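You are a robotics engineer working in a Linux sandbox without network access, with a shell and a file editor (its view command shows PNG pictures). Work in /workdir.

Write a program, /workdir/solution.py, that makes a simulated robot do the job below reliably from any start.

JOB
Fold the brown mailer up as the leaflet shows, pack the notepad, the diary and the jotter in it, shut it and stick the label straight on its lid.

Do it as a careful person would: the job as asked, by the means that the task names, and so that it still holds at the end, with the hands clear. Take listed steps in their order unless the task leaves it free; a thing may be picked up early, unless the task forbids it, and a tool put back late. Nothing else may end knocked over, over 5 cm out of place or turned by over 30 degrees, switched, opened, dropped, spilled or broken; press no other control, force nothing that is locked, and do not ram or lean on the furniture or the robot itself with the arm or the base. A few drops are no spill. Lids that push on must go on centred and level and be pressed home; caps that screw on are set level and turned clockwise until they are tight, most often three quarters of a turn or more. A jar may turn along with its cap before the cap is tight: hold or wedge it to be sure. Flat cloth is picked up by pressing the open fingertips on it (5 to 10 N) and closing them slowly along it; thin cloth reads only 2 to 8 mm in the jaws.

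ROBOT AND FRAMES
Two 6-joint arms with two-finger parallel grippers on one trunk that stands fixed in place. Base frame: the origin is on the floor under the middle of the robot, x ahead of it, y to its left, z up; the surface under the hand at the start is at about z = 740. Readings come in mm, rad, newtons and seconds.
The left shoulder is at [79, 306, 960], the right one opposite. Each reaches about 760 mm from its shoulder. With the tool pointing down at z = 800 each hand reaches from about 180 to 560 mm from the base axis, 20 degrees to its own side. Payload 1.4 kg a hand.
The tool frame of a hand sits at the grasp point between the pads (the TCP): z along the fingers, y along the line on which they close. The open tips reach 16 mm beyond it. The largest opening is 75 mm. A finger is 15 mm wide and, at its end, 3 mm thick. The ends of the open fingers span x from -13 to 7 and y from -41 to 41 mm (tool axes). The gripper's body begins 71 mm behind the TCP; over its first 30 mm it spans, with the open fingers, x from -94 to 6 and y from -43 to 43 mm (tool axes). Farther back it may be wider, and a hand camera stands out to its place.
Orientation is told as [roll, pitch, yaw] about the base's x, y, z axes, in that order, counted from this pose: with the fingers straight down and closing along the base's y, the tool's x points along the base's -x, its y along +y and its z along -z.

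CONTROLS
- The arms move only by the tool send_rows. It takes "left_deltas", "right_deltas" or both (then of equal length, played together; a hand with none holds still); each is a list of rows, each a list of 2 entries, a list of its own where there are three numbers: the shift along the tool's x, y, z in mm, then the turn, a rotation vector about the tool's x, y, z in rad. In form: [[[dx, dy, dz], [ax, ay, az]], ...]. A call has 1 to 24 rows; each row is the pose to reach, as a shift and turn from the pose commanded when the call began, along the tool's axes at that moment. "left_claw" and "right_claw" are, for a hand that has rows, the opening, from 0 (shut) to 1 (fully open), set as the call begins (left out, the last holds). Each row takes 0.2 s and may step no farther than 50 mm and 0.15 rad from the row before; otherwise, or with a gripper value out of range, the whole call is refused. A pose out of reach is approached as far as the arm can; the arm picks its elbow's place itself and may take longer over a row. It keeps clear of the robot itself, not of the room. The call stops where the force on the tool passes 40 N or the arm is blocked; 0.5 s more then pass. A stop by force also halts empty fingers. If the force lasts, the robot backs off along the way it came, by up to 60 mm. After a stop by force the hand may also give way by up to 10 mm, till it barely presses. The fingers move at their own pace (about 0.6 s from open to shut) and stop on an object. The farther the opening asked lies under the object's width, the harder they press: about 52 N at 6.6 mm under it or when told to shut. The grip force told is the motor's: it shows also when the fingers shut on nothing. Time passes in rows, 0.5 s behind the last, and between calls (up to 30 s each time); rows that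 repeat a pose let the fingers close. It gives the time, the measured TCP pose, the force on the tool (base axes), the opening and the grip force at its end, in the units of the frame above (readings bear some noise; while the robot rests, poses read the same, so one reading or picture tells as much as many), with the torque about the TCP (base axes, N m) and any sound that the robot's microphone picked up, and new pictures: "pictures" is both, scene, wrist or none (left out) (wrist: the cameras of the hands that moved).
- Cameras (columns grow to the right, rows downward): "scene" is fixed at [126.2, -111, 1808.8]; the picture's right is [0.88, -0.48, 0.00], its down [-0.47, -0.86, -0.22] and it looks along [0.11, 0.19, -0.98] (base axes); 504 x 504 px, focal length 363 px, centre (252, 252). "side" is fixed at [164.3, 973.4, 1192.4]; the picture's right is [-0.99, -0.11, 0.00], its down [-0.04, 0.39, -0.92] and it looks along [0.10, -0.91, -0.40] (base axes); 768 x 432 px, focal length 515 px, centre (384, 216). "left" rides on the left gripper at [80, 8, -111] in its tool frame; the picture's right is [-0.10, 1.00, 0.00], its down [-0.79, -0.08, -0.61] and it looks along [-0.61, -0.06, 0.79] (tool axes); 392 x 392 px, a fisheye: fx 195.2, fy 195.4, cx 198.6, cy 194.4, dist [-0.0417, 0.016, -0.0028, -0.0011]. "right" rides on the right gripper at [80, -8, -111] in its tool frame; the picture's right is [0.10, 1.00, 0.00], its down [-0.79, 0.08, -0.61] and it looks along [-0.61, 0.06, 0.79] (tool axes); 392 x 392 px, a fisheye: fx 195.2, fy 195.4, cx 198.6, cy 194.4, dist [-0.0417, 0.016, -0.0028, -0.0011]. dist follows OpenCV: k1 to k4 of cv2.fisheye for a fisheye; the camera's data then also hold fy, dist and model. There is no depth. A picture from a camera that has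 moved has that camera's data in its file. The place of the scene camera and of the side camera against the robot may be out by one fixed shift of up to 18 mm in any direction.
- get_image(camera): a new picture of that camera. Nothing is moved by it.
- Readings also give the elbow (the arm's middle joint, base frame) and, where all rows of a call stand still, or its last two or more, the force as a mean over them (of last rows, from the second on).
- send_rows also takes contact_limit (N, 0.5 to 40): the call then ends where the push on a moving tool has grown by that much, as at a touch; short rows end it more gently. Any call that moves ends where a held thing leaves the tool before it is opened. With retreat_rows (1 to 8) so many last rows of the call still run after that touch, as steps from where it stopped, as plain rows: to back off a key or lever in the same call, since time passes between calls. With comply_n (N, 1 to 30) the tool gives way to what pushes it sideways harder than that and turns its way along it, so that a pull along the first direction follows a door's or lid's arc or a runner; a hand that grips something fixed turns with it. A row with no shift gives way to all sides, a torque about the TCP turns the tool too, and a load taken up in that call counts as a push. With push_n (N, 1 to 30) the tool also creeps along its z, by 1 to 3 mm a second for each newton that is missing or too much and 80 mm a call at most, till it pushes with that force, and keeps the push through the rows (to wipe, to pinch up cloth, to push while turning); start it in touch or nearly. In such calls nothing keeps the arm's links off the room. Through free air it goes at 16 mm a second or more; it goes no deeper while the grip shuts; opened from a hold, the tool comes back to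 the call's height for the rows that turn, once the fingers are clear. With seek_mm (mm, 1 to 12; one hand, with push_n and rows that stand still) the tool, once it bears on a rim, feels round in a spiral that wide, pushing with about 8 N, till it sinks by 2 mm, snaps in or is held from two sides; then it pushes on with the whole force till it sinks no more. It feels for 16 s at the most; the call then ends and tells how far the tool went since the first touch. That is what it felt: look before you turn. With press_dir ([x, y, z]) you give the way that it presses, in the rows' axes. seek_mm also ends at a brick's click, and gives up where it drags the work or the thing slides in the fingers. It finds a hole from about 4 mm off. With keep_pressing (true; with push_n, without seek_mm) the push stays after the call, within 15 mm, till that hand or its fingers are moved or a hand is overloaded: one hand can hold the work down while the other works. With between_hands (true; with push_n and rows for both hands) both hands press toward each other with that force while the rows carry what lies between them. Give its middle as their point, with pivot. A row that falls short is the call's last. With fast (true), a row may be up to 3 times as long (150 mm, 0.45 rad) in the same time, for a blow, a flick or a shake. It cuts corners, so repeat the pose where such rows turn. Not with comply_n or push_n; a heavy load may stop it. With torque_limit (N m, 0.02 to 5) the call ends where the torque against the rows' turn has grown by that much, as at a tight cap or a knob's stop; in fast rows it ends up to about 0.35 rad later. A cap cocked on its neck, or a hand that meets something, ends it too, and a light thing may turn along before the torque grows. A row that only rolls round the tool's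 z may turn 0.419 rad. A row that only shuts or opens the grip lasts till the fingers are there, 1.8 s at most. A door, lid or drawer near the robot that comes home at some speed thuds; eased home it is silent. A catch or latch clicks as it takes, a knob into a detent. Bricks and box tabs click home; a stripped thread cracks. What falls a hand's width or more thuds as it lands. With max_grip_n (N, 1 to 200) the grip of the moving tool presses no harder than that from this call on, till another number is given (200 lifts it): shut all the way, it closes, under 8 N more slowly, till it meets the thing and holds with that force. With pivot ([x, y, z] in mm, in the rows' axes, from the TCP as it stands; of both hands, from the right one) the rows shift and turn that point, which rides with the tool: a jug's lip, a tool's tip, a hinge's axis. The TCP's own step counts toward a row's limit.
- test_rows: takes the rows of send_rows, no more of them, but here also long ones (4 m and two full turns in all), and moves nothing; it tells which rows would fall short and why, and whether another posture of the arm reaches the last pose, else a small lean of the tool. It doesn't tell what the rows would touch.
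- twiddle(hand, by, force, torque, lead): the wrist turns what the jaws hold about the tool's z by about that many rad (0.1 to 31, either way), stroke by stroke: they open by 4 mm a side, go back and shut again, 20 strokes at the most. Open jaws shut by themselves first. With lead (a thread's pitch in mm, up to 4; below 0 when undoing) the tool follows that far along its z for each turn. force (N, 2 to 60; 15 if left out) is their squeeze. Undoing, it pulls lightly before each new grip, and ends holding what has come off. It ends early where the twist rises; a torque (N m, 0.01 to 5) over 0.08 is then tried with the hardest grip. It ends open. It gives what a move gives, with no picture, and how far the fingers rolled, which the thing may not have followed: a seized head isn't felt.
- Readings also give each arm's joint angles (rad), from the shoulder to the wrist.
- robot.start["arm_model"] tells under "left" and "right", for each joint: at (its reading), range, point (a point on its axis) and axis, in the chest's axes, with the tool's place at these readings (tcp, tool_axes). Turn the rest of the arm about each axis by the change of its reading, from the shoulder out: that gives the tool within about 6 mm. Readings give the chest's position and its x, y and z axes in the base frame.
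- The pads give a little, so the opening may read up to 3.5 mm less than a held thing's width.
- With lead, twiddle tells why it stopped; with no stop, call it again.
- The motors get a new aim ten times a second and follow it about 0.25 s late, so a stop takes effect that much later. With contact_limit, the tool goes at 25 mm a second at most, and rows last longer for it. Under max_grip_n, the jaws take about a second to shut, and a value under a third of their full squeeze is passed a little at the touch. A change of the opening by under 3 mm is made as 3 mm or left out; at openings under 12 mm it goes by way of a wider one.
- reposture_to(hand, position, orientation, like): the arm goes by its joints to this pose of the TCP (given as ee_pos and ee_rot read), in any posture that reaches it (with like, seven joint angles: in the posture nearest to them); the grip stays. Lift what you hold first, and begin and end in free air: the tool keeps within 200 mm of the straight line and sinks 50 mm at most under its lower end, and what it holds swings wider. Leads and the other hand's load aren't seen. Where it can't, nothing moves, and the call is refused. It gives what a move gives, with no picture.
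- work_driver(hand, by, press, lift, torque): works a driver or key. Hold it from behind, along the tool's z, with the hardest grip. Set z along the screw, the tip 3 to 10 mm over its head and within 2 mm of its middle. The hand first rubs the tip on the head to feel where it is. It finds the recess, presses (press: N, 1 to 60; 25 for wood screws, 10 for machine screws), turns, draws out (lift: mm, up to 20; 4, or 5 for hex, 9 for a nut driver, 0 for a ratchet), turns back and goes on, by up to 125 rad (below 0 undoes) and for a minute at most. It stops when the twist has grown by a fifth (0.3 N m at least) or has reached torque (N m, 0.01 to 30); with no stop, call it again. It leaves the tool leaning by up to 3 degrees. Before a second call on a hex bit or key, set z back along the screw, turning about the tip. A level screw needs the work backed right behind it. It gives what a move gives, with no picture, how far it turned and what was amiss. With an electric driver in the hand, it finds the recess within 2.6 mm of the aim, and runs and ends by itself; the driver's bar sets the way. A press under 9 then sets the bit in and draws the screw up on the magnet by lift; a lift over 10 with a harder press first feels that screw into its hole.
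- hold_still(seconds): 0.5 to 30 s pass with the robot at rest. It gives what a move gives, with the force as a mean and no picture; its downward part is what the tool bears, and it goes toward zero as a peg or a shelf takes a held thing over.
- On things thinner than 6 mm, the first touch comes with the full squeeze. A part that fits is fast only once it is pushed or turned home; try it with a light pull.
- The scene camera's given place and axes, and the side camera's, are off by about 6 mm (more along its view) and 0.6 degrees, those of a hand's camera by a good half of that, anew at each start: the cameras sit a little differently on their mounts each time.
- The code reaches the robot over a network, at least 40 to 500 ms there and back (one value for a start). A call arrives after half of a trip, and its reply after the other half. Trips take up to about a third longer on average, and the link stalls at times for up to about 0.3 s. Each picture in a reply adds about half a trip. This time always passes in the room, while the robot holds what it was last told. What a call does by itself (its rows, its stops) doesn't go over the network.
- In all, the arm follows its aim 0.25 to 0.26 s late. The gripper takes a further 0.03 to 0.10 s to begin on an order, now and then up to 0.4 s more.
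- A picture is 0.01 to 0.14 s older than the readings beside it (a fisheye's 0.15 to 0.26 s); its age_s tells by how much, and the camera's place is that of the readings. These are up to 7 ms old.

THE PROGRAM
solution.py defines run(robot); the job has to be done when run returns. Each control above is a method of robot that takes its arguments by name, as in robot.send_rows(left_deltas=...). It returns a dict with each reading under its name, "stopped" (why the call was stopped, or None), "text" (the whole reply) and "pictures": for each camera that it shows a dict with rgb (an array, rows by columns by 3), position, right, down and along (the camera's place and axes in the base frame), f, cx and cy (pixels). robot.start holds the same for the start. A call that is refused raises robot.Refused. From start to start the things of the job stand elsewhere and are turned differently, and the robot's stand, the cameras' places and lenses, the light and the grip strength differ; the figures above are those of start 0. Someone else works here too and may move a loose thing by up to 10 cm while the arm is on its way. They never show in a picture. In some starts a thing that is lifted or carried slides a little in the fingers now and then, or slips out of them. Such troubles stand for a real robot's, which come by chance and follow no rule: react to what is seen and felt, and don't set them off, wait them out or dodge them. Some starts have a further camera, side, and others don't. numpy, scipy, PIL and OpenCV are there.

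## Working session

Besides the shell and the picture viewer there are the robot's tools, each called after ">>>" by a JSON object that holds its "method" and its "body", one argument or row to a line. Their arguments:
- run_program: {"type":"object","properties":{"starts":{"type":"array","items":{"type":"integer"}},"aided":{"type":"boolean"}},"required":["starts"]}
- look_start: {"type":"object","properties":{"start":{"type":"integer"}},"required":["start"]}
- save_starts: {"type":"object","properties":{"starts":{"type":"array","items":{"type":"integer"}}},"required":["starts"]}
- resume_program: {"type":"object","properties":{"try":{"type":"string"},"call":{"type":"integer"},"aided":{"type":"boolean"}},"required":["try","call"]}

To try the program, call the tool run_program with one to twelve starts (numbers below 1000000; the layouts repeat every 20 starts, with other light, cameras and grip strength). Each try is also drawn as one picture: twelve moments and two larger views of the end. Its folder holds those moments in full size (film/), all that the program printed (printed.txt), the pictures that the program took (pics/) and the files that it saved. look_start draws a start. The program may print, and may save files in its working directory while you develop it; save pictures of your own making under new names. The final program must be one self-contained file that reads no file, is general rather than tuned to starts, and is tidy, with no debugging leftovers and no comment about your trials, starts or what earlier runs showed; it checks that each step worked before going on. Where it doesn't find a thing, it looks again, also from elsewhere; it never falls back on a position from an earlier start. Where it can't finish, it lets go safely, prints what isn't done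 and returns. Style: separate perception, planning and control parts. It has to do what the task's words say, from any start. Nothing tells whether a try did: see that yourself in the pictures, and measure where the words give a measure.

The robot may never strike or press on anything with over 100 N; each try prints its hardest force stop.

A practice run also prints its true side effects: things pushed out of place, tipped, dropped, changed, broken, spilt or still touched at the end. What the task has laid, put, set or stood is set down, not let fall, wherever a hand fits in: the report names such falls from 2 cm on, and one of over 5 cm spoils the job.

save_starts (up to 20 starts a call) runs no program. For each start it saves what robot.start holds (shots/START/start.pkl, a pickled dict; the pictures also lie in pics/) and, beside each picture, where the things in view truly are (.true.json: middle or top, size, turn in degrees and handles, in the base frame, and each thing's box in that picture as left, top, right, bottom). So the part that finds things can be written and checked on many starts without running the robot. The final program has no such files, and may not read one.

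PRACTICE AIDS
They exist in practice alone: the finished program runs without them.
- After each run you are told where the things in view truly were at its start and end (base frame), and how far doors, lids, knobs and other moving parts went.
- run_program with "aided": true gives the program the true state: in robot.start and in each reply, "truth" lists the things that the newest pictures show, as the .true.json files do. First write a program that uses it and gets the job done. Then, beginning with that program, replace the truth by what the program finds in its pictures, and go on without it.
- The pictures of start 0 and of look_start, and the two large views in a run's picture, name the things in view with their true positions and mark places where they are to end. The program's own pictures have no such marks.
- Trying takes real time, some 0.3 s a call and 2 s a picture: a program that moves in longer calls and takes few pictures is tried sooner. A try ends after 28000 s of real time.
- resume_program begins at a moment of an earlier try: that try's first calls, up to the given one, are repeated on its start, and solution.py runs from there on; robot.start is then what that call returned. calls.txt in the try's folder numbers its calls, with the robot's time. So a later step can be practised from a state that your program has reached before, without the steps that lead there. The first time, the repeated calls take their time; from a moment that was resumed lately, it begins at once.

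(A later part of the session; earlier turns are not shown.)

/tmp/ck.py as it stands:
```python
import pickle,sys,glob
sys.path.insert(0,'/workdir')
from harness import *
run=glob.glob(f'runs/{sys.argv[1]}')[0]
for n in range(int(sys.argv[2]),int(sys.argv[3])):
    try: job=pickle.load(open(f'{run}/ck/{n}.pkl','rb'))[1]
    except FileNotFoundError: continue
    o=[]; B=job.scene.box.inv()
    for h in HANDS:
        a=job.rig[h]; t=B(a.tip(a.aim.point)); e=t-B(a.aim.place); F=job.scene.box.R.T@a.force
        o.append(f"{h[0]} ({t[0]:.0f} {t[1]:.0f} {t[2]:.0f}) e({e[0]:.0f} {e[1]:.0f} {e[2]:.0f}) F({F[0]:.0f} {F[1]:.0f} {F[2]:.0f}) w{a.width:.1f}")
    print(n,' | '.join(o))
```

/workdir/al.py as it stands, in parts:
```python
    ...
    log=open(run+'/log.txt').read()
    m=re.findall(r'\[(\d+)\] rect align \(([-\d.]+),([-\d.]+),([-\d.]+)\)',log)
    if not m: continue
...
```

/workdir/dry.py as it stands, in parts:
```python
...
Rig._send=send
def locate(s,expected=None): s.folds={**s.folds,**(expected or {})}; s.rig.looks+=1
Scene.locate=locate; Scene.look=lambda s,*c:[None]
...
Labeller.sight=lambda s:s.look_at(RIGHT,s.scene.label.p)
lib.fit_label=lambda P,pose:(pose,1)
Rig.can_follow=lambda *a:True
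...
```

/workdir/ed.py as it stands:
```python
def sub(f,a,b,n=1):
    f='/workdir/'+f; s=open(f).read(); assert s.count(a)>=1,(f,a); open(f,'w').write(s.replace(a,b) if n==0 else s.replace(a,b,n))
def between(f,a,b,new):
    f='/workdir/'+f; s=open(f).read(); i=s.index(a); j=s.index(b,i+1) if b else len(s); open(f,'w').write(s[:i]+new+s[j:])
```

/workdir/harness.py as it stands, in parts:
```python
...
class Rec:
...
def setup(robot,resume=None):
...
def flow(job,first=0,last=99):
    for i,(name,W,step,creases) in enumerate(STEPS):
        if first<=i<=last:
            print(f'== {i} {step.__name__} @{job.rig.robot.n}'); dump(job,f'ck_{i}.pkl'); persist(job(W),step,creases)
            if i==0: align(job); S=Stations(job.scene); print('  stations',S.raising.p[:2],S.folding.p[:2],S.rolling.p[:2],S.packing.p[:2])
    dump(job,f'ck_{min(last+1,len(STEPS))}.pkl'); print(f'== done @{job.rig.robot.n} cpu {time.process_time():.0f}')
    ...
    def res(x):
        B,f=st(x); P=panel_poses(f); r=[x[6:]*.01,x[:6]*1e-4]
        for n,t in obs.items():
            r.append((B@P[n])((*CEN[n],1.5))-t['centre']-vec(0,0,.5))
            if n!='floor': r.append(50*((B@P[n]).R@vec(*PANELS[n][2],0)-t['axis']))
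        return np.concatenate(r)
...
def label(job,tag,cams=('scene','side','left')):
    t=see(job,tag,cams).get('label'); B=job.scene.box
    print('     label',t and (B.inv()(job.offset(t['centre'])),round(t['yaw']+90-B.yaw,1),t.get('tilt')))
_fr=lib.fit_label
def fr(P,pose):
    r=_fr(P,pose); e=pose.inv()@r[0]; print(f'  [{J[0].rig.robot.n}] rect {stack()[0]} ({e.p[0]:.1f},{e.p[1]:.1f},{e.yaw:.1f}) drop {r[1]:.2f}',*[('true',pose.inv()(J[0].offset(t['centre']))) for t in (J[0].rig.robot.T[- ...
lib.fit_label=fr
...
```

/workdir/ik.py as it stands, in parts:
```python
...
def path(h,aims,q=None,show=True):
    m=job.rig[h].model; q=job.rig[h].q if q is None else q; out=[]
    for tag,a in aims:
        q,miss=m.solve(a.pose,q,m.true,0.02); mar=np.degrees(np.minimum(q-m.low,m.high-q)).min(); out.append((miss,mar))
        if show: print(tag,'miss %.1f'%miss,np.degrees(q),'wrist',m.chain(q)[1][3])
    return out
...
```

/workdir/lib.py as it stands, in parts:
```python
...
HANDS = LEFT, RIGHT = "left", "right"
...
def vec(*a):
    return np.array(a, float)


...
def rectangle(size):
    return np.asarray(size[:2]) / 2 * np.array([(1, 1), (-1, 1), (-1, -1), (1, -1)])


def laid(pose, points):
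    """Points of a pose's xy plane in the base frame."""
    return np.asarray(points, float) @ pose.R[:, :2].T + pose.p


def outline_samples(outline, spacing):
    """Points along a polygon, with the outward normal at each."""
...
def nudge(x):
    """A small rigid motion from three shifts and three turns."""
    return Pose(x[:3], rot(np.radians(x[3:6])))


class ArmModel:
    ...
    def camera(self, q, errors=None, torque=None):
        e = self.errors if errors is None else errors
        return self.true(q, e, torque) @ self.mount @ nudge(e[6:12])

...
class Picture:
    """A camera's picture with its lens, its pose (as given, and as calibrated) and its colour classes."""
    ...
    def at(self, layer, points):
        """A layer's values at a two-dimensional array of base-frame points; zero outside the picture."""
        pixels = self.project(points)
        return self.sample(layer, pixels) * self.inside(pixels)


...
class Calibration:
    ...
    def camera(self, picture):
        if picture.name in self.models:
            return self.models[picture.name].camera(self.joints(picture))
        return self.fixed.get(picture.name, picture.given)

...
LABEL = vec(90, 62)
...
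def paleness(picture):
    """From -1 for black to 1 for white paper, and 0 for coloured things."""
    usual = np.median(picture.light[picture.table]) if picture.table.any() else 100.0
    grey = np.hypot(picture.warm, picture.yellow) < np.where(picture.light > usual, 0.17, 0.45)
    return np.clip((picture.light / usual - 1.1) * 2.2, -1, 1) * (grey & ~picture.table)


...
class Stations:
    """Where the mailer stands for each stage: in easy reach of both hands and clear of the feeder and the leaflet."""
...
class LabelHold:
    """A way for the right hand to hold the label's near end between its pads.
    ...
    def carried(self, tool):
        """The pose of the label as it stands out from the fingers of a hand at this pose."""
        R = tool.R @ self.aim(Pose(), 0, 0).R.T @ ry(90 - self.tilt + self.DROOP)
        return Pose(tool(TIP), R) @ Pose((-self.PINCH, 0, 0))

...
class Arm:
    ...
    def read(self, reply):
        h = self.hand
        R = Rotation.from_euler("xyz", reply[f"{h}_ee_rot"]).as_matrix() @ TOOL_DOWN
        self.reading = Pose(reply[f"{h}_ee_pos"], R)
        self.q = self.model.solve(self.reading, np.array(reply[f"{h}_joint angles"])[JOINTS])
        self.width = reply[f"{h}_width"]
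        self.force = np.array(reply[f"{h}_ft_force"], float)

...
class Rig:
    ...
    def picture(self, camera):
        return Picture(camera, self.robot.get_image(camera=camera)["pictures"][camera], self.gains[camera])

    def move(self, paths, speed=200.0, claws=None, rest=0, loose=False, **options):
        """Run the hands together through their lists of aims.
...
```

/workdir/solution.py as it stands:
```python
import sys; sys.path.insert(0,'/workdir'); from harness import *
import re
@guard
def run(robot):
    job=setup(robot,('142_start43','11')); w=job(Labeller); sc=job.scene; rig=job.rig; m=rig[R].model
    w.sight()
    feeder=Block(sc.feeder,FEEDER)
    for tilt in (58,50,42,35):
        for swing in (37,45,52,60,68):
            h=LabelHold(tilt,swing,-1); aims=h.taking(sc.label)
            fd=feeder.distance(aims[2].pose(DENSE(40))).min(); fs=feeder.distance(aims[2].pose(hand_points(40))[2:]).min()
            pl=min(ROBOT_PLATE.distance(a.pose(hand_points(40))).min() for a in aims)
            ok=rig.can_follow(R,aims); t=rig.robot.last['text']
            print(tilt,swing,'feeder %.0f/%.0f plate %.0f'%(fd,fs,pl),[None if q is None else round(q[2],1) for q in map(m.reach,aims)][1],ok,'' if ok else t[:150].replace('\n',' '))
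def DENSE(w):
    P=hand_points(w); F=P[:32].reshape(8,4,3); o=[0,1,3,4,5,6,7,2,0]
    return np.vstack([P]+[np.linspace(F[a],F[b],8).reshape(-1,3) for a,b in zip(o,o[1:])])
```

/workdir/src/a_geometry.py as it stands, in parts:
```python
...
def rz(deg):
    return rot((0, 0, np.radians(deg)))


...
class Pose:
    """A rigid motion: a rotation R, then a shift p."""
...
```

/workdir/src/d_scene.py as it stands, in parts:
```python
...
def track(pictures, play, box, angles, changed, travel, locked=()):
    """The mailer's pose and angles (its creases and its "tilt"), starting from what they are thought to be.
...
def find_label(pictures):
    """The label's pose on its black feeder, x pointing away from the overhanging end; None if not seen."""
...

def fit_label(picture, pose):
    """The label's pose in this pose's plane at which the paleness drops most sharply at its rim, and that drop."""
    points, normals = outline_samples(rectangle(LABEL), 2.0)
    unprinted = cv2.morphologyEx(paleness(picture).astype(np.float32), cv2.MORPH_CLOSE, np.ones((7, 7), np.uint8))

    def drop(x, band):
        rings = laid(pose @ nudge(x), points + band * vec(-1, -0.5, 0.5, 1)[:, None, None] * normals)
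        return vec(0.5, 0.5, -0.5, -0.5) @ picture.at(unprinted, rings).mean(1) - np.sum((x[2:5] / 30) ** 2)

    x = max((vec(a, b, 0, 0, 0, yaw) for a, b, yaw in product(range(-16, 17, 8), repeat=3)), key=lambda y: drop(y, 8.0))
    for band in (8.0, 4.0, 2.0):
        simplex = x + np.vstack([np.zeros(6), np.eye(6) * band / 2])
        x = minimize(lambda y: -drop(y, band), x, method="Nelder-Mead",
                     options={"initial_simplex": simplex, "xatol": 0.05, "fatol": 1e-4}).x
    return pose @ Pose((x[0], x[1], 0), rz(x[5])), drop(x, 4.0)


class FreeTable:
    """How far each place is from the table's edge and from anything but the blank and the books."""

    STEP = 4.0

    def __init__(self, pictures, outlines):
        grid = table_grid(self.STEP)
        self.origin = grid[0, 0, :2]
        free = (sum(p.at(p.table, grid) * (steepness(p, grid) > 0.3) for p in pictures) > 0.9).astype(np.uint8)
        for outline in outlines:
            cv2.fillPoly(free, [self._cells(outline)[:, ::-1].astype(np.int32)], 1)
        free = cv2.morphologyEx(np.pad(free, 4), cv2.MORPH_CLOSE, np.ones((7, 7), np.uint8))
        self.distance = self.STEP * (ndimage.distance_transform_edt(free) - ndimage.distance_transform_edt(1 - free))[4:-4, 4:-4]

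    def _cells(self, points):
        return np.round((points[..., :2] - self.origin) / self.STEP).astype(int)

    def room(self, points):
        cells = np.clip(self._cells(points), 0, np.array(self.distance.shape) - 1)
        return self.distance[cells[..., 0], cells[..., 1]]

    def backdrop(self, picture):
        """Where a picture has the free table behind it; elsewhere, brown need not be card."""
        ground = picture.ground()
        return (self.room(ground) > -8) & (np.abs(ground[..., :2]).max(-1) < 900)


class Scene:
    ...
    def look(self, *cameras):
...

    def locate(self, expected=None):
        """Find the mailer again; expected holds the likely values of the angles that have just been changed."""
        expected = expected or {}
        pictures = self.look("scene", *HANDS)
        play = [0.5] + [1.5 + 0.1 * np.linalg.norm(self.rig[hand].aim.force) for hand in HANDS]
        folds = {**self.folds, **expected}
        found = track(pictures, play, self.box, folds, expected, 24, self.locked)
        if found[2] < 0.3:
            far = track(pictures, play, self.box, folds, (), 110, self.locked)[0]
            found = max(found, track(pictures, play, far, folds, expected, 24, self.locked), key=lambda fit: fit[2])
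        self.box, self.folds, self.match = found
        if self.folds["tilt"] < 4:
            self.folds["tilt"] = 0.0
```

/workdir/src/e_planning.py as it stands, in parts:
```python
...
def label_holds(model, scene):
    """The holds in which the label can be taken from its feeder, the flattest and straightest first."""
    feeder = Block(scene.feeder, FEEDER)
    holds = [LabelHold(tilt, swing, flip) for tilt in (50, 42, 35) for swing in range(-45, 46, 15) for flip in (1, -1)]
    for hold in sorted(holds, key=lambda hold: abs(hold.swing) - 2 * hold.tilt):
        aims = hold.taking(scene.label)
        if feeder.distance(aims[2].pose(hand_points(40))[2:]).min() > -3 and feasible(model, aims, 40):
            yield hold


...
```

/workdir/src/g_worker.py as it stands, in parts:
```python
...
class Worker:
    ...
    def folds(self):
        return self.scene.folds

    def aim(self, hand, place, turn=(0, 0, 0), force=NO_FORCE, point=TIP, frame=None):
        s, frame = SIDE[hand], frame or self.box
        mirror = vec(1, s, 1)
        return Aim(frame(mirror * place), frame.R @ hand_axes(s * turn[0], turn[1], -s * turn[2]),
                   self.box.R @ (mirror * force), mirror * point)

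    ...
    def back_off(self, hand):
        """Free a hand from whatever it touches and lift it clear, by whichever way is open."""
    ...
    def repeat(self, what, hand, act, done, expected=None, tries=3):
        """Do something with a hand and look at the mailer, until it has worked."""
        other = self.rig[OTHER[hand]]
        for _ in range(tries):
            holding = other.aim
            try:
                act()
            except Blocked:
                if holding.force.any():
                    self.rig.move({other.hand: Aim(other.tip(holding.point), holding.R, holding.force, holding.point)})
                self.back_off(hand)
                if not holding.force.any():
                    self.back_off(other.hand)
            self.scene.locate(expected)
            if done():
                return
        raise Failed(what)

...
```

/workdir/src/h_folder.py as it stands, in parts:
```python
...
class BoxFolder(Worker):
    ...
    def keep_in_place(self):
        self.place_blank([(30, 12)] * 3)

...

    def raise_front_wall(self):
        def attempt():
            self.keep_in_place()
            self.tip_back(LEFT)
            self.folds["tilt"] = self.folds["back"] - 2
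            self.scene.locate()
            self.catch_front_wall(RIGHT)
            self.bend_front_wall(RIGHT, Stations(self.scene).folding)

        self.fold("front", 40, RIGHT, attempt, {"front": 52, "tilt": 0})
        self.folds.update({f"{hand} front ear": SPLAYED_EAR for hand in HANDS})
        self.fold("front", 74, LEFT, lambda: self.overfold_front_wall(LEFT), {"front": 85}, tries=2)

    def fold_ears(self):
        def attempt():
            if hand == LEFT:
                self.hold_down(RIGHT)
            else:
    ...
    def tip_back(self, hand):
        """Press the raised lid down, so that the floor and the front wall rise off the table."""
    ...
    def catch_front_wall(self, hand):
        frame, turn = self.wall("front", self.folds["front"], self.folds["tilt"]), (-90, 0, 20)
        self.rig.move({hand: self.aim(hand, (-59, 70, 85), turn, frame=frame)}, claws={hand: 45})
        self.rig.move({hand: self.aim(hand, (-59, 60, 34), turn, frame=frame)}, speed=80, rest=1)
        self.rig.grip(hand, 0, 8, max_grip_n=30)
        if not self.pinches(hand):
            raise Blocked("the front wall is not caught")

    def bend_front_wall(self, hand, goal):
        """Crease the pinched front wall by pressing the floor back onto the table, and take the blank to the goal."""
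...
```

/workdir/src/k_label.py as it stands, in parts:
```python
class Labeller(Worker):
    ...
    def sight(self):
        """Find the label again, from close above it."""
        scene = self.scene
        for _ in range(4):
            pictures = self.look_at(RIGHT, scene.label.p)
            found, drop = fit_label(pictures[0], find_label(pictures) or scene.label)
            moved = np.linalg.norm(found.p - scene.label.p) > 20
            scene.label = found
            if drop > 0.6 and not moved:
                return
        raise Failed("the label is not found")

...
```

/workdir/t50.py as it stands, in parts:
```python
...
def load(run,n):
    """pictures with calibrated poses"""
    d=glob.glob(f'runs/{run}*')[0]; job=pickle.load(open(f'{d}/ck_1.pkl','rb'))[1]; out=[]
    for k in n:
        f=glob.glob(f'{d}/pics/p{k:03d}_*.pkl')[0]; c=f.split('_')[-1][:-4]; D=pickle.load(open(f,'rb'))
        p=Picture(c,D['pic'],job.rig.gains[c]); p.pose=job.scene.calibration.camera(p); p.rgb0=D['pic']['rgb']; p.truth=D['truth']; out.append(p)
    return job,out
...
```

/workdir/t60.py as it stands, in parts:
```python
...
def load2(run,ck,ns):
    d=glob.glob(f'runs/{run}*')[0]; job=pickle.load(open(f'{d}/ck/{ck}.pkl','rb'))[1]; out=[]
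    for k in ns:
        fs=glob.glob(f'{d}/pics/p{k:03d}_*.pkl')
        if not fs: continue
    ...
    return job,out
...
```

```bash
cd /workdir; for d in runs/142_* runs/138_*; do grep -E "rect align|hold [0-9]|^ +label" $d/log.txt | tail -3 | sed -E "s/ +/ /g; s/array//g; s/np.float64//; s/station.*//; s/rect align//" | tr '\n' ' ' | sed "s|^|${d:5} |"; echo; done | grep hold
```

```text
142_start36  hold 50 30 -1   [489]  (-0.3,-3.9,0.0) drop 0.80 ('true', ([ 2., -2., 2.]))  label (([ 1., -20., 59.]), (-0.1), 2) 
142_start37  hold 50 0 1   [469]  (-9.1,4.7,0.3) drop 0.91 ('true', ([-7., 5., -2.]))  label (([ 4., -22., 59.]), (0.7), 2) 
142_start39  hold 50 30 -1   [508]  (8.9,2.1,0.5) drop 0.84 ('true', ([6., 3., 2.]))  label (([ -5., -23., 59.]), (0.8), 2) 
142_start41  hold 50 0 1   [505]  (-4.8,5.7,0.6) drop 0.95 ('true', ([-3., 7., -1.]))  label (([ 4., -23., 59.]), (-1.2), 2) 
142_start44  hold 50 0 1   [488]  (-5.7,6.7,-0.2) drop 0.96 ('true', ([-2., 6., -1.]))  label (([ 7., -25., 59.]), (1.2), 2) 
142_start45  hold 50 -30 1   [426]  (-2.9,6.5,0.5) drop 0.83 ('true', ([-1., 8., 0.]))  label (([ 1., -21., 59.]), (-0.5), 2) 
142_start47  hold 50 30 -1   [487]  (9.7,-0.2,-1.6) drop 0.83 ('true', ([1., 0., 3.]))  label (([ -8., -21., 59.]), (-0.4), 2) 
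142_start48  hold 50 0 1   [490]  (-3.5,2.8,-0.0) drop 0.93 ('true', ([-1., 4., -1.]))  label (([ 5., -23., 59.]), (0.8), 2) 
138_start32  hold 50 -15 1   [460]  (-5.4,3.0,0.0) drop 0.86 ('true', ([-6., 5., -0.])) 
138_start33  hold 35 0 1   [426]  (-3.0,0.2,0.0) drop 0.82 ('true', ([-6., 1., -0.]))  label (([ 1., -22., 59.]), (0.4), 2) 
138_start35  hold 50 0 1   [443]  (-2.9,2.8,0.2) drop 0.90 ('true', ([-2., 4., -0.]))  label (([ 6., -21., 59.]), (-0.5), 2) 
138_start37  hold 50 0 1   [496]  (-9.9,5.2,0.3) drop 0.91 ('true', ([-7., 5., -2.]))  label (([ 7., -22., 59.]), (0.4), 2) 
138_start38  hold 50 -15 1   [431]  (-7.0,-0.9,-0.3) drop 0.86 ('true', ([-6., -0., -1.]))  label (([ 6., -23., 59.]), (1.0), 2) 
138_start43  hold 35 45 -1   [465]  (3.4,1.7,-3.1) drop 0.63 ('true', ([-6., 2., 2.]))  label (([-10., -14., 59.]), (2.4), 2) 
```

```bash
cd /workdir; cat al.py; grep -h "left way" runs/142_start{36,39,47,44}/log.txt runs/138_start43/log.txt | tr '\n' ' '
```

```text
import pickle,sys,glob,re
sys.path.insert(0,'/workdir')
from harness import *
ims=[]
for run in sorted(glob.glob(f'runs/{sys.argv[1]}_*')):
    log=open(run+'/log.txt').read()
    m=re.findall(r'\[(\d+)\] rect align \(([-\d.]+),([-\d.]+),([-\d.]+)\)',log)
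    if not m: continue
    m=m[-1]; n=int(m[0]); hh=list(map(int,re.findall(r'hold (\d+) (-?\d+) (-?\d+)',log)[-1]))
    job=pickle.load(open(f'{run}/ck/{n}.pkl','rb'))[1]
    d=pickle.load(open(f'{run}/pics/p{n}_left.pkl','rb'))
    P=Picture('left',d['pic'],job.rig.gains['left']); P.pose=job.scene.calibration.camera(P)
    hold=LabelHold(*hh); meant=hold.carried(job.rig[RIGHT].pose); seen=meant@Pose((float(m[1]),float(m[2]),0),rz(float(m[3])))
    im=cv2.resize(d['pic']['rgb'][...,::-1].copy(),None,fx=4,fy=4,interpolation=cv2.INTER_CUBIC)
    for pose,c in((meant,(255,0,0)),(seen,(0,255,0))):
        px=P.project(laid(pose,outline_samples(rectangle(LABEL),4)[0]))
        for x,y in px: cv2.circle(im,(int(x*4+2),int(y*4+2)),1,c,-1)
    c=(px.mean(0)*4).astype(int); im=np.pad(im,((300,300),(300,300),(0,0)))[c[1]+80:c[1]+520,c[0]+80:c[0]+520].copy()
    cv2.putText(im,f'{run[-2:]} {hh}',(5,20),0,.6,(0,255,255),2); ims.append(im)
while len(ims)%3: ims.append(ims[0]*0)
cv2.imwrite('v/a.png',np.vstack([np.hstack(ims[i:i+3]) for i in range(0,len(ims),3)]))
   left way 0    left way 0    left way 0    left way 0    left way 0    left way 0    left way 0    left way 0    left way 0    left way 0 
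```

```bash
cd /workdir; sed -i "s|for run in sorted(glob.glob(f'runs/{sys.argv\[1\]}_\*')):|for run in sorted(sum([glob.glob(f'runs/{a}*') for a in sys.argv[1:]],[])):|" al.py; python3 al.py 142_start36 142_start39 142_start47 138_start43 142_start44 142_start37
```

```text
(no output)
```

View /workdir/v/a.png

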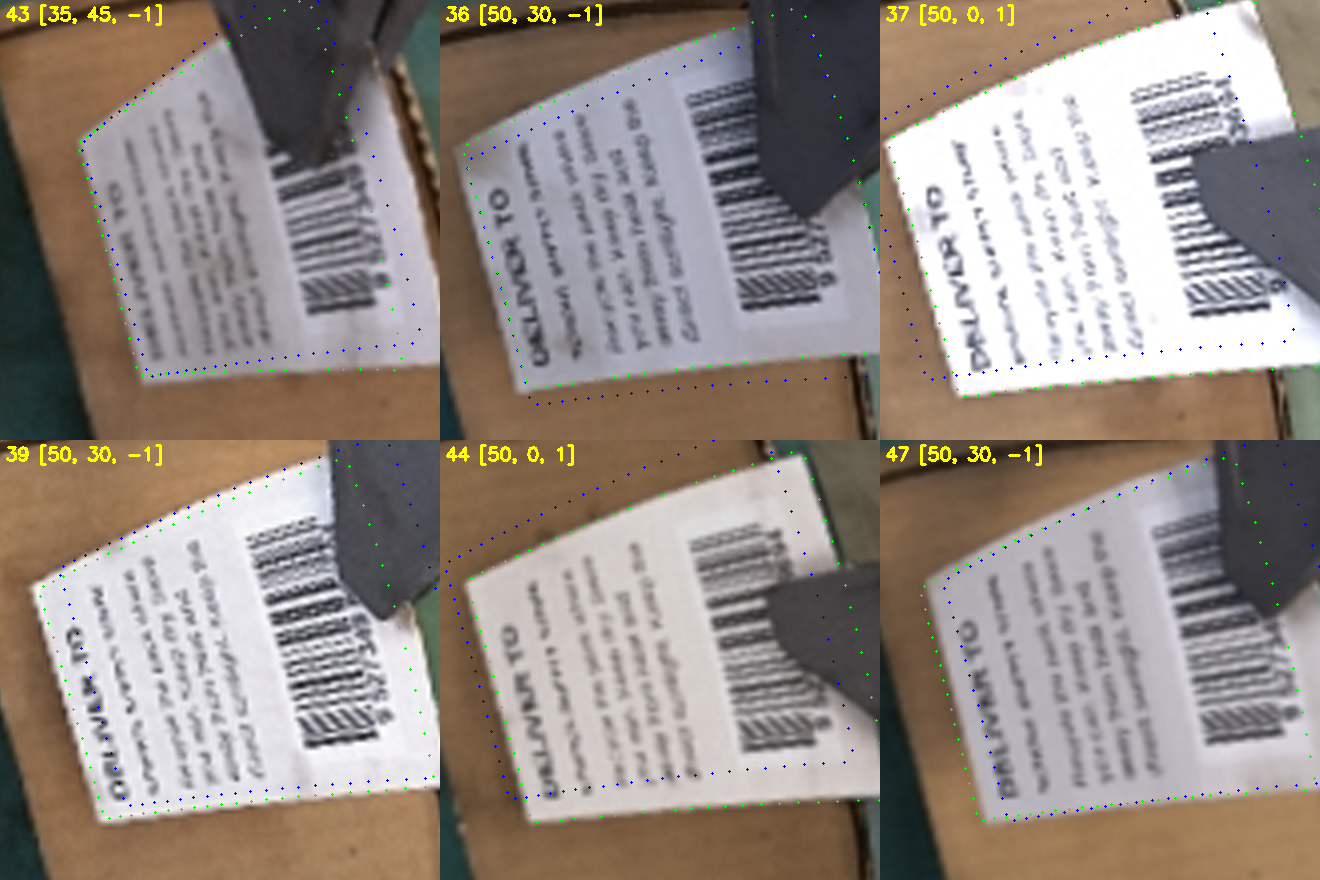

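```bash
cd /workdir; cat > t63.py <<'E'
import pickle,sys,glob,re
from harness import *
def fit2(picture,pose,lo=0,zs=30,mask=False):
    points, normals = outline_samples(rectangle(LABEL), 2.0)
    pale=cv2.morphologyEx(paleness(picture).astype(np.float32), cv2.MORPH_CLOSE, np.ones((7, 7), np.uint8))
    un=pale.clip(lo)
    dark=(pale<-0.3).astype(np.float32)
    def drop(x, band):
        rings = laid(pose @ nudge(x), points + band * vec(-1, -0.5, 0.5, 1)[:, None, None] * normals)
        d=vec(0.5, 0.5, -0.5, -0.5) @ picture.at(un, rings)
        if mask: k=picture.at(dark,rings).max(0); d=d*(1-k)+mask*k
        return d.mean() - np.sum((x[2:5] / zs) ** 2)
    x = max((vec(a, b, 0, 0, 0, yaw) for a, b, yaw in product(range(-16, 17, 8), repeat=3)), key=lambda y: drop(y, 8.0))
    for band in (8.0, 4.0, 2.0):
        for _ in range(2):
            simplex = x + np.vstack([np.zeros(6), np.eye(6) * band / 2])
            x = minimize(lambda y: -drop(y, band), x, method="Nelder-Mead", options={"initial_simplex": simplex, "xatol": 0.05, "fatol": 1e-4}).x
    return x, drop(x, 4.0)
for run in sorted(glob.glob('runs/142_*')+glob.glob('runs/138_*')):
    log=open(run+'/log.txt').read()
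    m=re.findall(r'\[(\d+)\] rect align \(([-\d.]+),([-\d.]+),([-\d.]+)\)',log); res=re.findall(r'label \(array\(\[ *([-\d.]+), *([-\d.]+),.*?float64\(([-\d.]+)\)',log)
    if not m or not res: continue
    m=m[-1]; n=int(m[0]); hh=list(map(int,re.findall(r'hold (\d+) (-?\d+) (-?\d+)',log)[-1])); res=list(map(float,res[-1]))
    job=pickle.load(open(f'{run}/ck/{n}.pkl','rb'))[1]; d=pickle.load(open(f'{run}/pics/p{n}_left.pkl','rb'))
    P=Picture('left',d['pic'],job.rig.gains['left']); P.pose=job.scene.calibration.camera(P)
    meant=LabelHold(*hh).carried(job.rig[RIGHT].pose)
    print(run[5:],hh,'ideal (%.0f,%.0f,%.1f)'%(float(m[1])+res[0]-2,float(m[2])+res[1]+20,float(m[3])+res[2]),*['| %.0f,%.0f,%.1f z%.0f r%.0f,%.0f d%.2f'%(x[0],x[1],x[5],x[2],x[3],x[4],dd) for x,dd in (fit2(P,meant,-1),fit2(P,meant,0),fit2(P,meant,0,30,.5))])
E
python3 t63.py
```

```text
138_start33 [35, 0, 1] ideal (-4,-2,0.4) | -7,0,0.5 z-0 r-1,-3 d0.89 | -7,0,0.6 z-0 r-1,-3 d0.88 | -7,0,0.4 z-0 r-1,-3 d0.92
138_start35 [50, 0, 1] ideal (1,2,-0.3) | -3,3,0.4 z-0 r0,-1 d0.90 | -3,3,0.4 z-0 r-0,-1 d0.89 | -3,3,0.4 z-0 r-0,-1 d0.93
138_start37 [50, 0, 1] ideal (-5,3,0.7) | -10,5,0.4 z-1 r0,-1 d0.91 | -10,5,0.4 z-1 r0,-1 d0.90 | -10,5,0.3 z-0 r0,-1 d0.93
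138_start38 [50, -15, 1] ideal (-3,-4,0.7) | -8,-1,0.1 z0 r-0,-1 d0.86 | -8,-1,0.1 z0 r-0,-1 d0.86 | -7,-1,0.0 z-0 r-0,-1 d0.92
138_start43 [35, 45, -1] ideal (-9,8,-0.7) | -7,2,-1.2 z3 r1,-3 d0.80 | -7,2,-1.4 z3 r1,-3 d0.81 | -7,2,-1.1 z3 r1,-3 d0.89
142_start36 [50, 30, -1] ideal (-1,-4,-0.1) | -0,-4,-0.0 z3 r0,-1 d0.79 | -0,-4,-0.0 z3 r1,-1 d0.80 | -1,-4,-0.1 z3 r1,-1 d0.88
142_start37 [50, 0, 1] ideal (-7,3,1.0) | -9,5,0.3 z1 r-0,-0 d0.91 | -9,5,0.2 z1 r-0,-0 d0.90 | -9,5,0.2 z1 r-0,-1 d0.93
142_start39 [50, 30, -1] ideal (2,-1,1.3) | 9,2,0.5 z5 r-1,3 d0.84 | 4,2,1.0 z6 r-0,-2 d0.83 | 4,2,1.1 z6 r-0,-2 d0.89
142_start41 [50, 0, 1] ideal (-3,3,-0.6) | -5,6,0.6 z1 r-0,-1 d0.95 | -5,6,0.6 z1 r-1,-1 d0.91 | -5,6,0.6 z1 r-0,-1 d0.93
142_start44 [50, 0, 1] ideal (-1,2,1.0) | -6,7,-0.3 z0 r0,-1 d0.96 | -5,7,-0.2 z0 r0,-1 d0.91 | -5,7,-0.2 z-0 r0,-1 d0.92
142_start45 [50, -30, 1] ideal (-4,6,0.0) | 4,7,-1.1 z1 r-1,5 d0.81 | -3,7,0.4 z2 r1,-1 d0.83 | -3,7,0.3 z3 r0,-1 d0.91
142_start47 [50, 30, -1] ideal (-0,-1,-2.0) | 9,-0,-1.6 z4 r-1,6 d0.82 | 3,-0,-1.1 z5 r0,1 d0.78 | 0,-0,-0.9 z5 r1,-2 d0.87
142_start48 [50, 0, 1] ideal (-0,-0,0.8) | -4,3,-0.1 z1 r-0,-0 d0.93 | -3,3,-0.1 z1 r-1,-0 d0.92 | -3,3,-0.1 z1 r-1,-0 d0.95
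```

```bash
cd /workdir; cat > /tmp/e.py <<'E'
import sys; sys.path.insert(0,'/workdir')
from ed import *
between('src/d_scene.py','def fit_label(','class FreeTable','''def fit_label(picture, pose, on_feeder=False):
    """The label's pose in this pose's plane at which the paleness drops most sharply at its rim, and that drop.

    Off its feeder, what is dark at the rim is a finger that hides it.
    """
    points, normals = outline_samples(rectangle(LABEL), 2.0)
    unprinted = cv2.morphologyEx(paleness(picture).astype(np.float32), cv2.MORPH_CLOSE, np.ones((7, 7), np.uint8))
    fingers = ((unprinted < -0.3) & (not on_feeder)).astype(np.float32)

    def drop(x, band, unknown=0.5):
        rings = laid(pose @ nudge(x), points + band * vec(-1, -0.5, 0.5, 1)[:, None, None] * normals)
        steps, hidden = vec(0.5, 0.5, -0.5, -0.5) @ picture.at(unprinted, rings), picture.at(fingers, rings).max(0)
        return np.mean(steps + hidden * (unknown - steps)) - np.sum((x[2:5] / 30) ** 2)

    x = max((vec(a, b, 0, 0, 0, yaw) for a, b, yaw in product(range(-16, 17, 8), repeat=3)), key=lambda y: drop(y, 8.0))
    for band in (8.0, 8.0, 4.0, 4.0, 2.0, 2.0):
        simplex = x + np.vstack([np.zeros(6), np.eye(6) * band / 2])
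        x = minimize(lambda y: -drop(y, band), x, method="Nelder-Mead",
                     options={"initial_simplex": simplex, "xatol": 0.05, "fatol": 1e-4}).x
    return pose @ Pose((x[0], x[1], 0), rz(x[5])), drop(x, 4.0, 0.0)


''')
sub('src/k_label.py','fit_label(pictures[0], find_label(pictures) or scene.label)','fit_label(pictures[0], find_label(pictures) or scene.label, on_feeder=True)')
sub('src/e_planning.py','''    holds = [LabelHold(tilt, swing, flip) for tilt in (50, 42, 35) for swing in range(-45, 46, 15) for flip in (1, -1)]
    for hold in sorted(holds, key=lambda hold: abs(hold.swing) - 2 * hold.tilt):''','''    holds = [LabelHold(*way) for way in product((50, 42, 35), (-45, -30, -15, 0, 15, 30, 45, 52, 58), (1, -1))]
    for hold in sorted(holds, key=lambda hold: abs(hold.swing) - 2 * hold.tilt):''')
sub('harness.py','def fr(P,pose):\n    r=_fr(P,pose);','def fr(P,pose,**k):\n    r=_fr(P,pose,**k);')
sub('dry.py','lib.fit_label=lambda P,pose:(pose,1)','lib.fit_label=lambda P,pose,**k:(pose,1)')
E
python3 /tmp/e.py; grep -n "tilt" src/a_geometry.py; sed -n '/^def tipped/,/^$/p' src/a_geometry.py; python3 ck.py 142_start34 127 147;  python3 mont.py 142_start34 3 392 p130_scene p131_left p132_right p144_scene p145_left p146_right
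```

```text
191:def tipped(box, tilt):
192:    """The mailer's pose when its floor is raised by tilt about the back crease."""
193:    return box @ about(vec(59, 0, 0), ry(tilt))
def tipped(box, tilt):
    """The mailer's pose when its floor is raised by tilt about the back crease."""
    return box @ about(vec(59, 0, 0), ry(tilt))
127 l (154 178 86) e(1 1 -0) F(-5 -3 0) w74.8 | r (-42 1 65) e(1 -0 1) F(-0 -0 -3) w0.0
128 l (9 61 173) e(-1 1 -2) F(-0 3 2) w74.8 | r (-50 -260 170) e(-0 0 -0) F(-0 1 -2) w0.0
132 l (219 61 70) e(-1 0 -1) F(-4 1 1) w74.8 | r (-50 -259 170) e(0 0 0) F(-1 1 -2) w0.0
133 l (219 61 70) e(-1 0 -1) F(-4 1 2) w74.8 | r (-104 -73 119) e(-1 -3 -1) F(1 -4 1) w44.5
134 l (219 61 70) e(-1 0 -1) F(-4 1 1) w74.8 | r (-75 -64 99) e(-3 -1 1) F(-3 -3 1) w44.5
135 l (219 61 70) e(-1 0 -1) F(-4 1 0) w74.8 | r (-75 -64 99) e(-13 -4 9) F(-2 -3 1) w44.5
136 l (220 61 70) e(-0 0 -1) F(-4 1 1) w74.8 | r (-76 -64 99) e(-1 -0 0) F(1 3 -3) w44.5
137 l (219 61 70) e(-1 0 -1) F(-4 -0 2) w74.8 | r (-72 -63 108) e(3 0 9) F(2 1 0) w69.4
138 l (220 61 70) e(-0 0 -1) F(-2 0 0) w74.8 | r (-100 -74 124) e(3 3 5) F(3 3 -2) w69.4
139 l (220 61 70) e(-0 0 -0) F(-4 -0 1) w74.8 | r (-102 -77 160) e(2 -0 2) F(1 -1 -2) w69.5
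140 l (220 61 70) e(-0 0 -0) F(-4 -0 1) w74.8 | r (-102 -77 159) e(0 0 0) F(-0 -0 1) w69.5
141 l (219 62 70) e(-0 0 -0) F(-4 -0 2) w74.8 | r (-102 -77 159) e(0 0 0) F(0 -0 0) w69.5
142 l (207 82 100) e(2 -0 2) F(6 -2 -0) w74.8 | r (-102 -77 159) e(-0 0 -0) F(-1 -0 0) w69.5
146 l (196 75 136) e(-0 0 -0) F(-0 -0 -2) w74.8 | r (-114 -78 159) e(-0 -0 0) F(-0 0 0) w69.5
```

View /workdir/v/a.png

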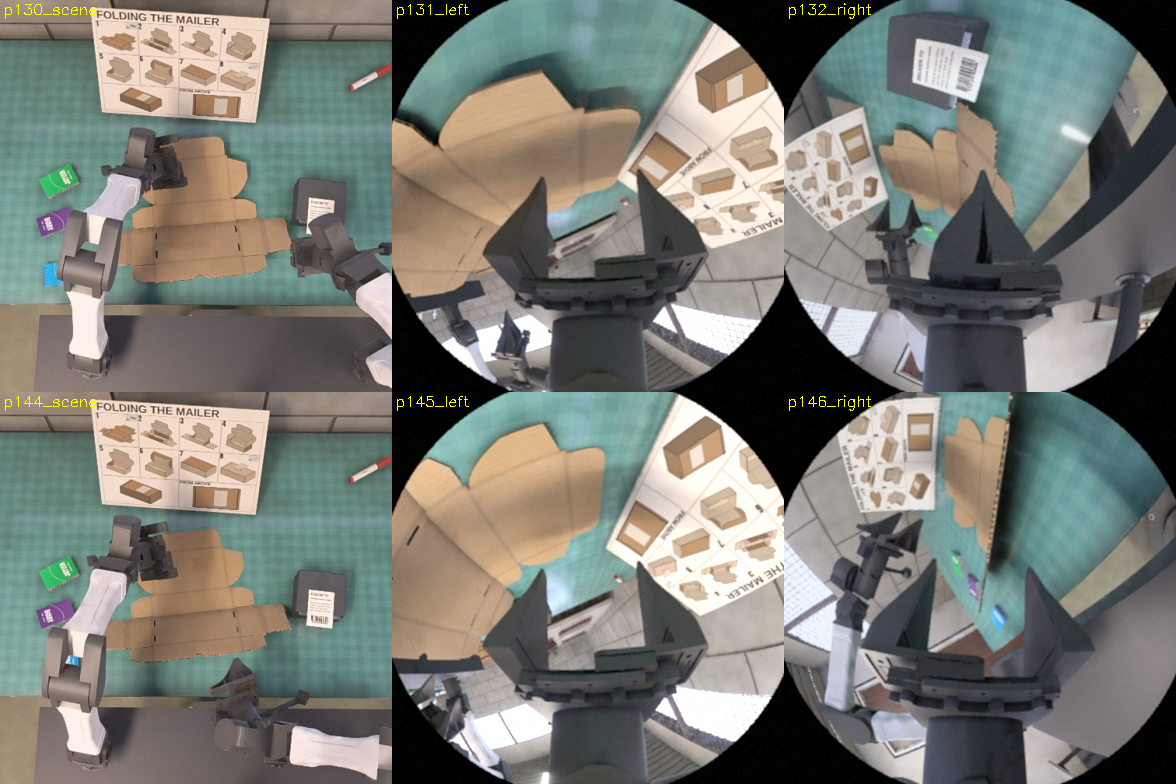

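```bash
cd /workdir; cat > /tmp/e.py <<'E'
import sys; sys.path.insert(0,'/workdir')
from ed import *
between('src/d_scene.py','    def locate(self',None,'''    def locate(self, expected=None, doubtful=False):
        """Find the mailer again.

        expected: the likely values of the angles that have just been worked on; doubtful: whether they are as
        likely to be as they were.
        """
        expected = expected or {}
        pictures = self.look("scene", *HANDS)
        play = [0.5] + [1.5 + 0.1 * np.linalg.norm(self.rig[hand].aim.force) for hand in HANDS]
        guesses = [{**self.folds, **expected}] + [self.folds] * doubtful

        def fits(box):
            return [track(pictures, play, box, folds, expected, 24, self.locked) for folds in guesses]

        found = fits(self.box)
        if max(fit[2] for fit in found) < 0.3:
            found += fits(track(pictures, play, self.box, guesses[-1], (), 110, self.locked)[0])
        self.box, self.folds, self.match = max(found, key=lambda fit: fit[2])
        if self.folds["tilt"] < 4:
            self.folds["tilt"] = 0.0
''')
sub('src/g_worker.py','''                    self.back_off(other.hand)
            self.scene.locate(expected)
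''','''                    self.back_off(other.hand)
                self.scene.locate(expected, doubtful=True)
            else:
                self.scene.locate(expected)
''')
between('src/h_folder.py','    def raise_front_wall(','        self.folds.update({f"{hand} front ear"','''    def raise_front_wall(self):
        def attempt():
            if not self.folds["tilt"]:
                self.keep_in_place()
            self.tip_back(LEFT)
            self.folds["tilt"] = likely = self.folds["back"] - 2
            self.scene.locate()
            self.folds["tilt"] = (self.folds["tilt"] + likely) / 2
            self.catch_front_wall(RIGHT)
            self.bend_front_wall(RIGHT, Stations(self.scene).folding)

        def raised():
            return self.folds["front"] > 40 and self.folds["tilt"] < 15

        if not raised():
            self.repeat("the front wall does not stay up", RIGHT, attempt, raised, {"front": 52, "tilt": 0})
''')
sub('src/h_folder.py','''self.folds["tilt"]), (-90, 0, 20)
        self.rig.move({hand: self.aim(hand, (-59, 70, 85), turn, frame=frame)}, claws={hand: 45})''','''self.folds["tilt"]), (-90, -10, 20)
        self.rig.move({hand: self.aim(hand, (-59, 70, 85), turn, frame=frame)}, claws={hand: 52})''')
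sub('dry.py','def locate(s,expected=None):','def locate(s,expected=None,**k):')
E
python3 /tmp/e.py; python3 build.py; cat > t64.py <<'E'
from t60 import *
job,P=load2('142_start34',146,(144,145,146)); old=pickle.load(open('runs/142_start34/ck/142.pkl','rb'))[1].scene
for p in P: p.evidence[~old.table.backdrop(p)]*=.1
for g in ({'front':52,'tilt':0},{}):
    b,f,m=track(P,[.5,1.5,1.5],old.box,{**old.folds,**g},{'front':0,'tilt':0},24); print(b.p,b.yaw,f['front'],f['tilt'],m)
E
python3 t64.py; cat dryall
```

```text
[351.22513093  79.02810054 740.        ] 6.873577477161447 100.8618916772362 41.54467370865103 0.3575498575498576
[352.02632738  79.82232389 740.        ] 6.752039422639103 15.299128684355514 41.369043789535354 0.39466089466089466
#!/bin/bash
cd /workdir; python3 dry.py 0 1 2 3 4 5 6 7 8 9 > o1 2>&1 &
python3 dry.py 10 11 12 13 14 15 16 17 18 19 > o2 2>&1; wait; cat o1 o2 | sed -E 's/\[[0-9]+ calls.*//'
```

```bash
cd /workdir; ./dryall; cat > full.py <<'E'
import sys; sys.path.insert(0,'/workdir'); from harness import *
@guard
def run(robot):
    job=setup(robot)
    flow(job)
    for h in HANDS: job(Worker).back_off(h)
    label(job,'end')
E
cp full.py solution.py
```

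```text
0: A(335,50) B(396,105) R(400,0) P(360,0) slid n(237,468)>(272,504) d(304,347)>(356,408) j(506,322)>(500,408) end(360,0)/0 | fold_wingR:feeder=7 leave_lidR:feeder=7 layR:feeder=8 
1: A(335,0) B(396,0) R(400,0) P(360,0) slid n(590,138)>(308,300) d(588,274)>(536,312) j(435,228)>(416,312) end(360,0)/0 |  
2: A(335,0) B(396,0) R(400,0) P(360,0) slid d(430,302)>(476,336) j(638,253)>(512,456) end(360,0)/0 |  
3: A(335,125) B(396,85) R(400,15) P(360,55) slid j(511,375)>(512,432) end(430,55)/0 | bend_front_wallR:feeder=7 let_goR:feeder=7 
4: A(335,0) B(396,80) R(400,0) P(360,0) slid d(557,352)>(500,408) j(635,451)>(476,540) end(360,0)/0 |  
5: A(315,20) B(396,50) R(400,0) P(360,0) slid n(252,469)>(272,480) end(360,0)/0 |  
6: A(335,100) B(396,150) R(400,35) P(360,35) slid n(228,411)>(284,444) j(546,340)>(464,564) end(360,35)/0 | slide_oneL:plate=3 slideL:camx=-31 slideL:plate=3 dragR:feeder=3 overfold_front_wallL:dev=-5 take_lidL:dev=-4 fold_wingR:feeder=7 leave_lidR:feeder=7 
7: A(335,0) B(396,60) R(400,0) P(360,0) slid n(542,285)>(344,492) d(421,236)>(512,360) end(430,0)/0 | fold_wingR:feeder=7 
8: A(335,0) B(396,0) R(400,0) P(360,0) slid n(329,241)>(308,300) j(629,169)>(404,396) end(360,0)/0 |  
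9: A(335,0) B(396,10) R(400,0) P(360,0) slid n(482,272)>(392,312) j(633,285)>(536,312) end(360,0)/0 |  
10: A(330,0) B(396,10) R(400,0) P(360,0) slid n(499,280)>(500,312) d(220,232)>(296,420) j(486,165)>(356,312) end(360,0)/0 | fetchL:camx=4 
11: A(335,0) B(396,0) R(400,0) P(360,0) slid n(530,156)>(536,288) d(258,266)>(284,300) end(360,0)/15 |  
12: A(305,0) B(396,0) R(400,0) P(360,0) slid n(219,289)>(284,300) d(435,223)>(440,312) j(569,172)>(524,420) end(360,0)/0 | fold_earR:leaf=-8 
13: A(335,5) B(396,70) R(400,0) P(360,0) slid d(345,317)>(272,348) j(448,310)>(464,372) end(360,0)/0 | fold_wingR:feeder=7 leave_lidR:feeder=8 
14: A(335,75) B(396,135) R(400,10) P(360,10) slid n(290,380)>(272,420) d(402,365)>(404,444) j(539,346)>(512,444) end(360,10)/0 | slideL:plate=3 slide_oneL:plate=3 overfold_front_wallL:dev=-3 fold_wingR:feeder=7 leave_lidR:feeder=7 
15: A(335,0) B(396,50) R(400,0) P(360,0) slid n(342,322)>(344,348) d(472,390)>(476,468) j(472,270)>(476,348) end(360,0)/0 | fold_wingR:feeder=7 
16: A(335,0) B(396,0) R(400,0) P(360,0) slid n(423,223)>(344,288) d(475,337)>(428,360) j(595,145)>(536,300) end(360,0)/15 |  
17: A(335,80) B(396,140) R(400,20) P(360,15) slid n(314,399)>(308,432) j(627,350)>(464,564) end(360,15)/0 | overfold_front_wallL:dev=-4 fold_wingR:feeder=7 leave_lidR:feeder=7 
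18: A(335,0) B(396,5) R(400,0) P(360,0) slid d(506,238)>(488,516) end(360,0)/0 |  
19: A(335,30) B(396,90) R(400,0) P(360,0) slid j(518,335)>(524,396) end(360,0)/0 | fold_wingR:feeder=7 
```

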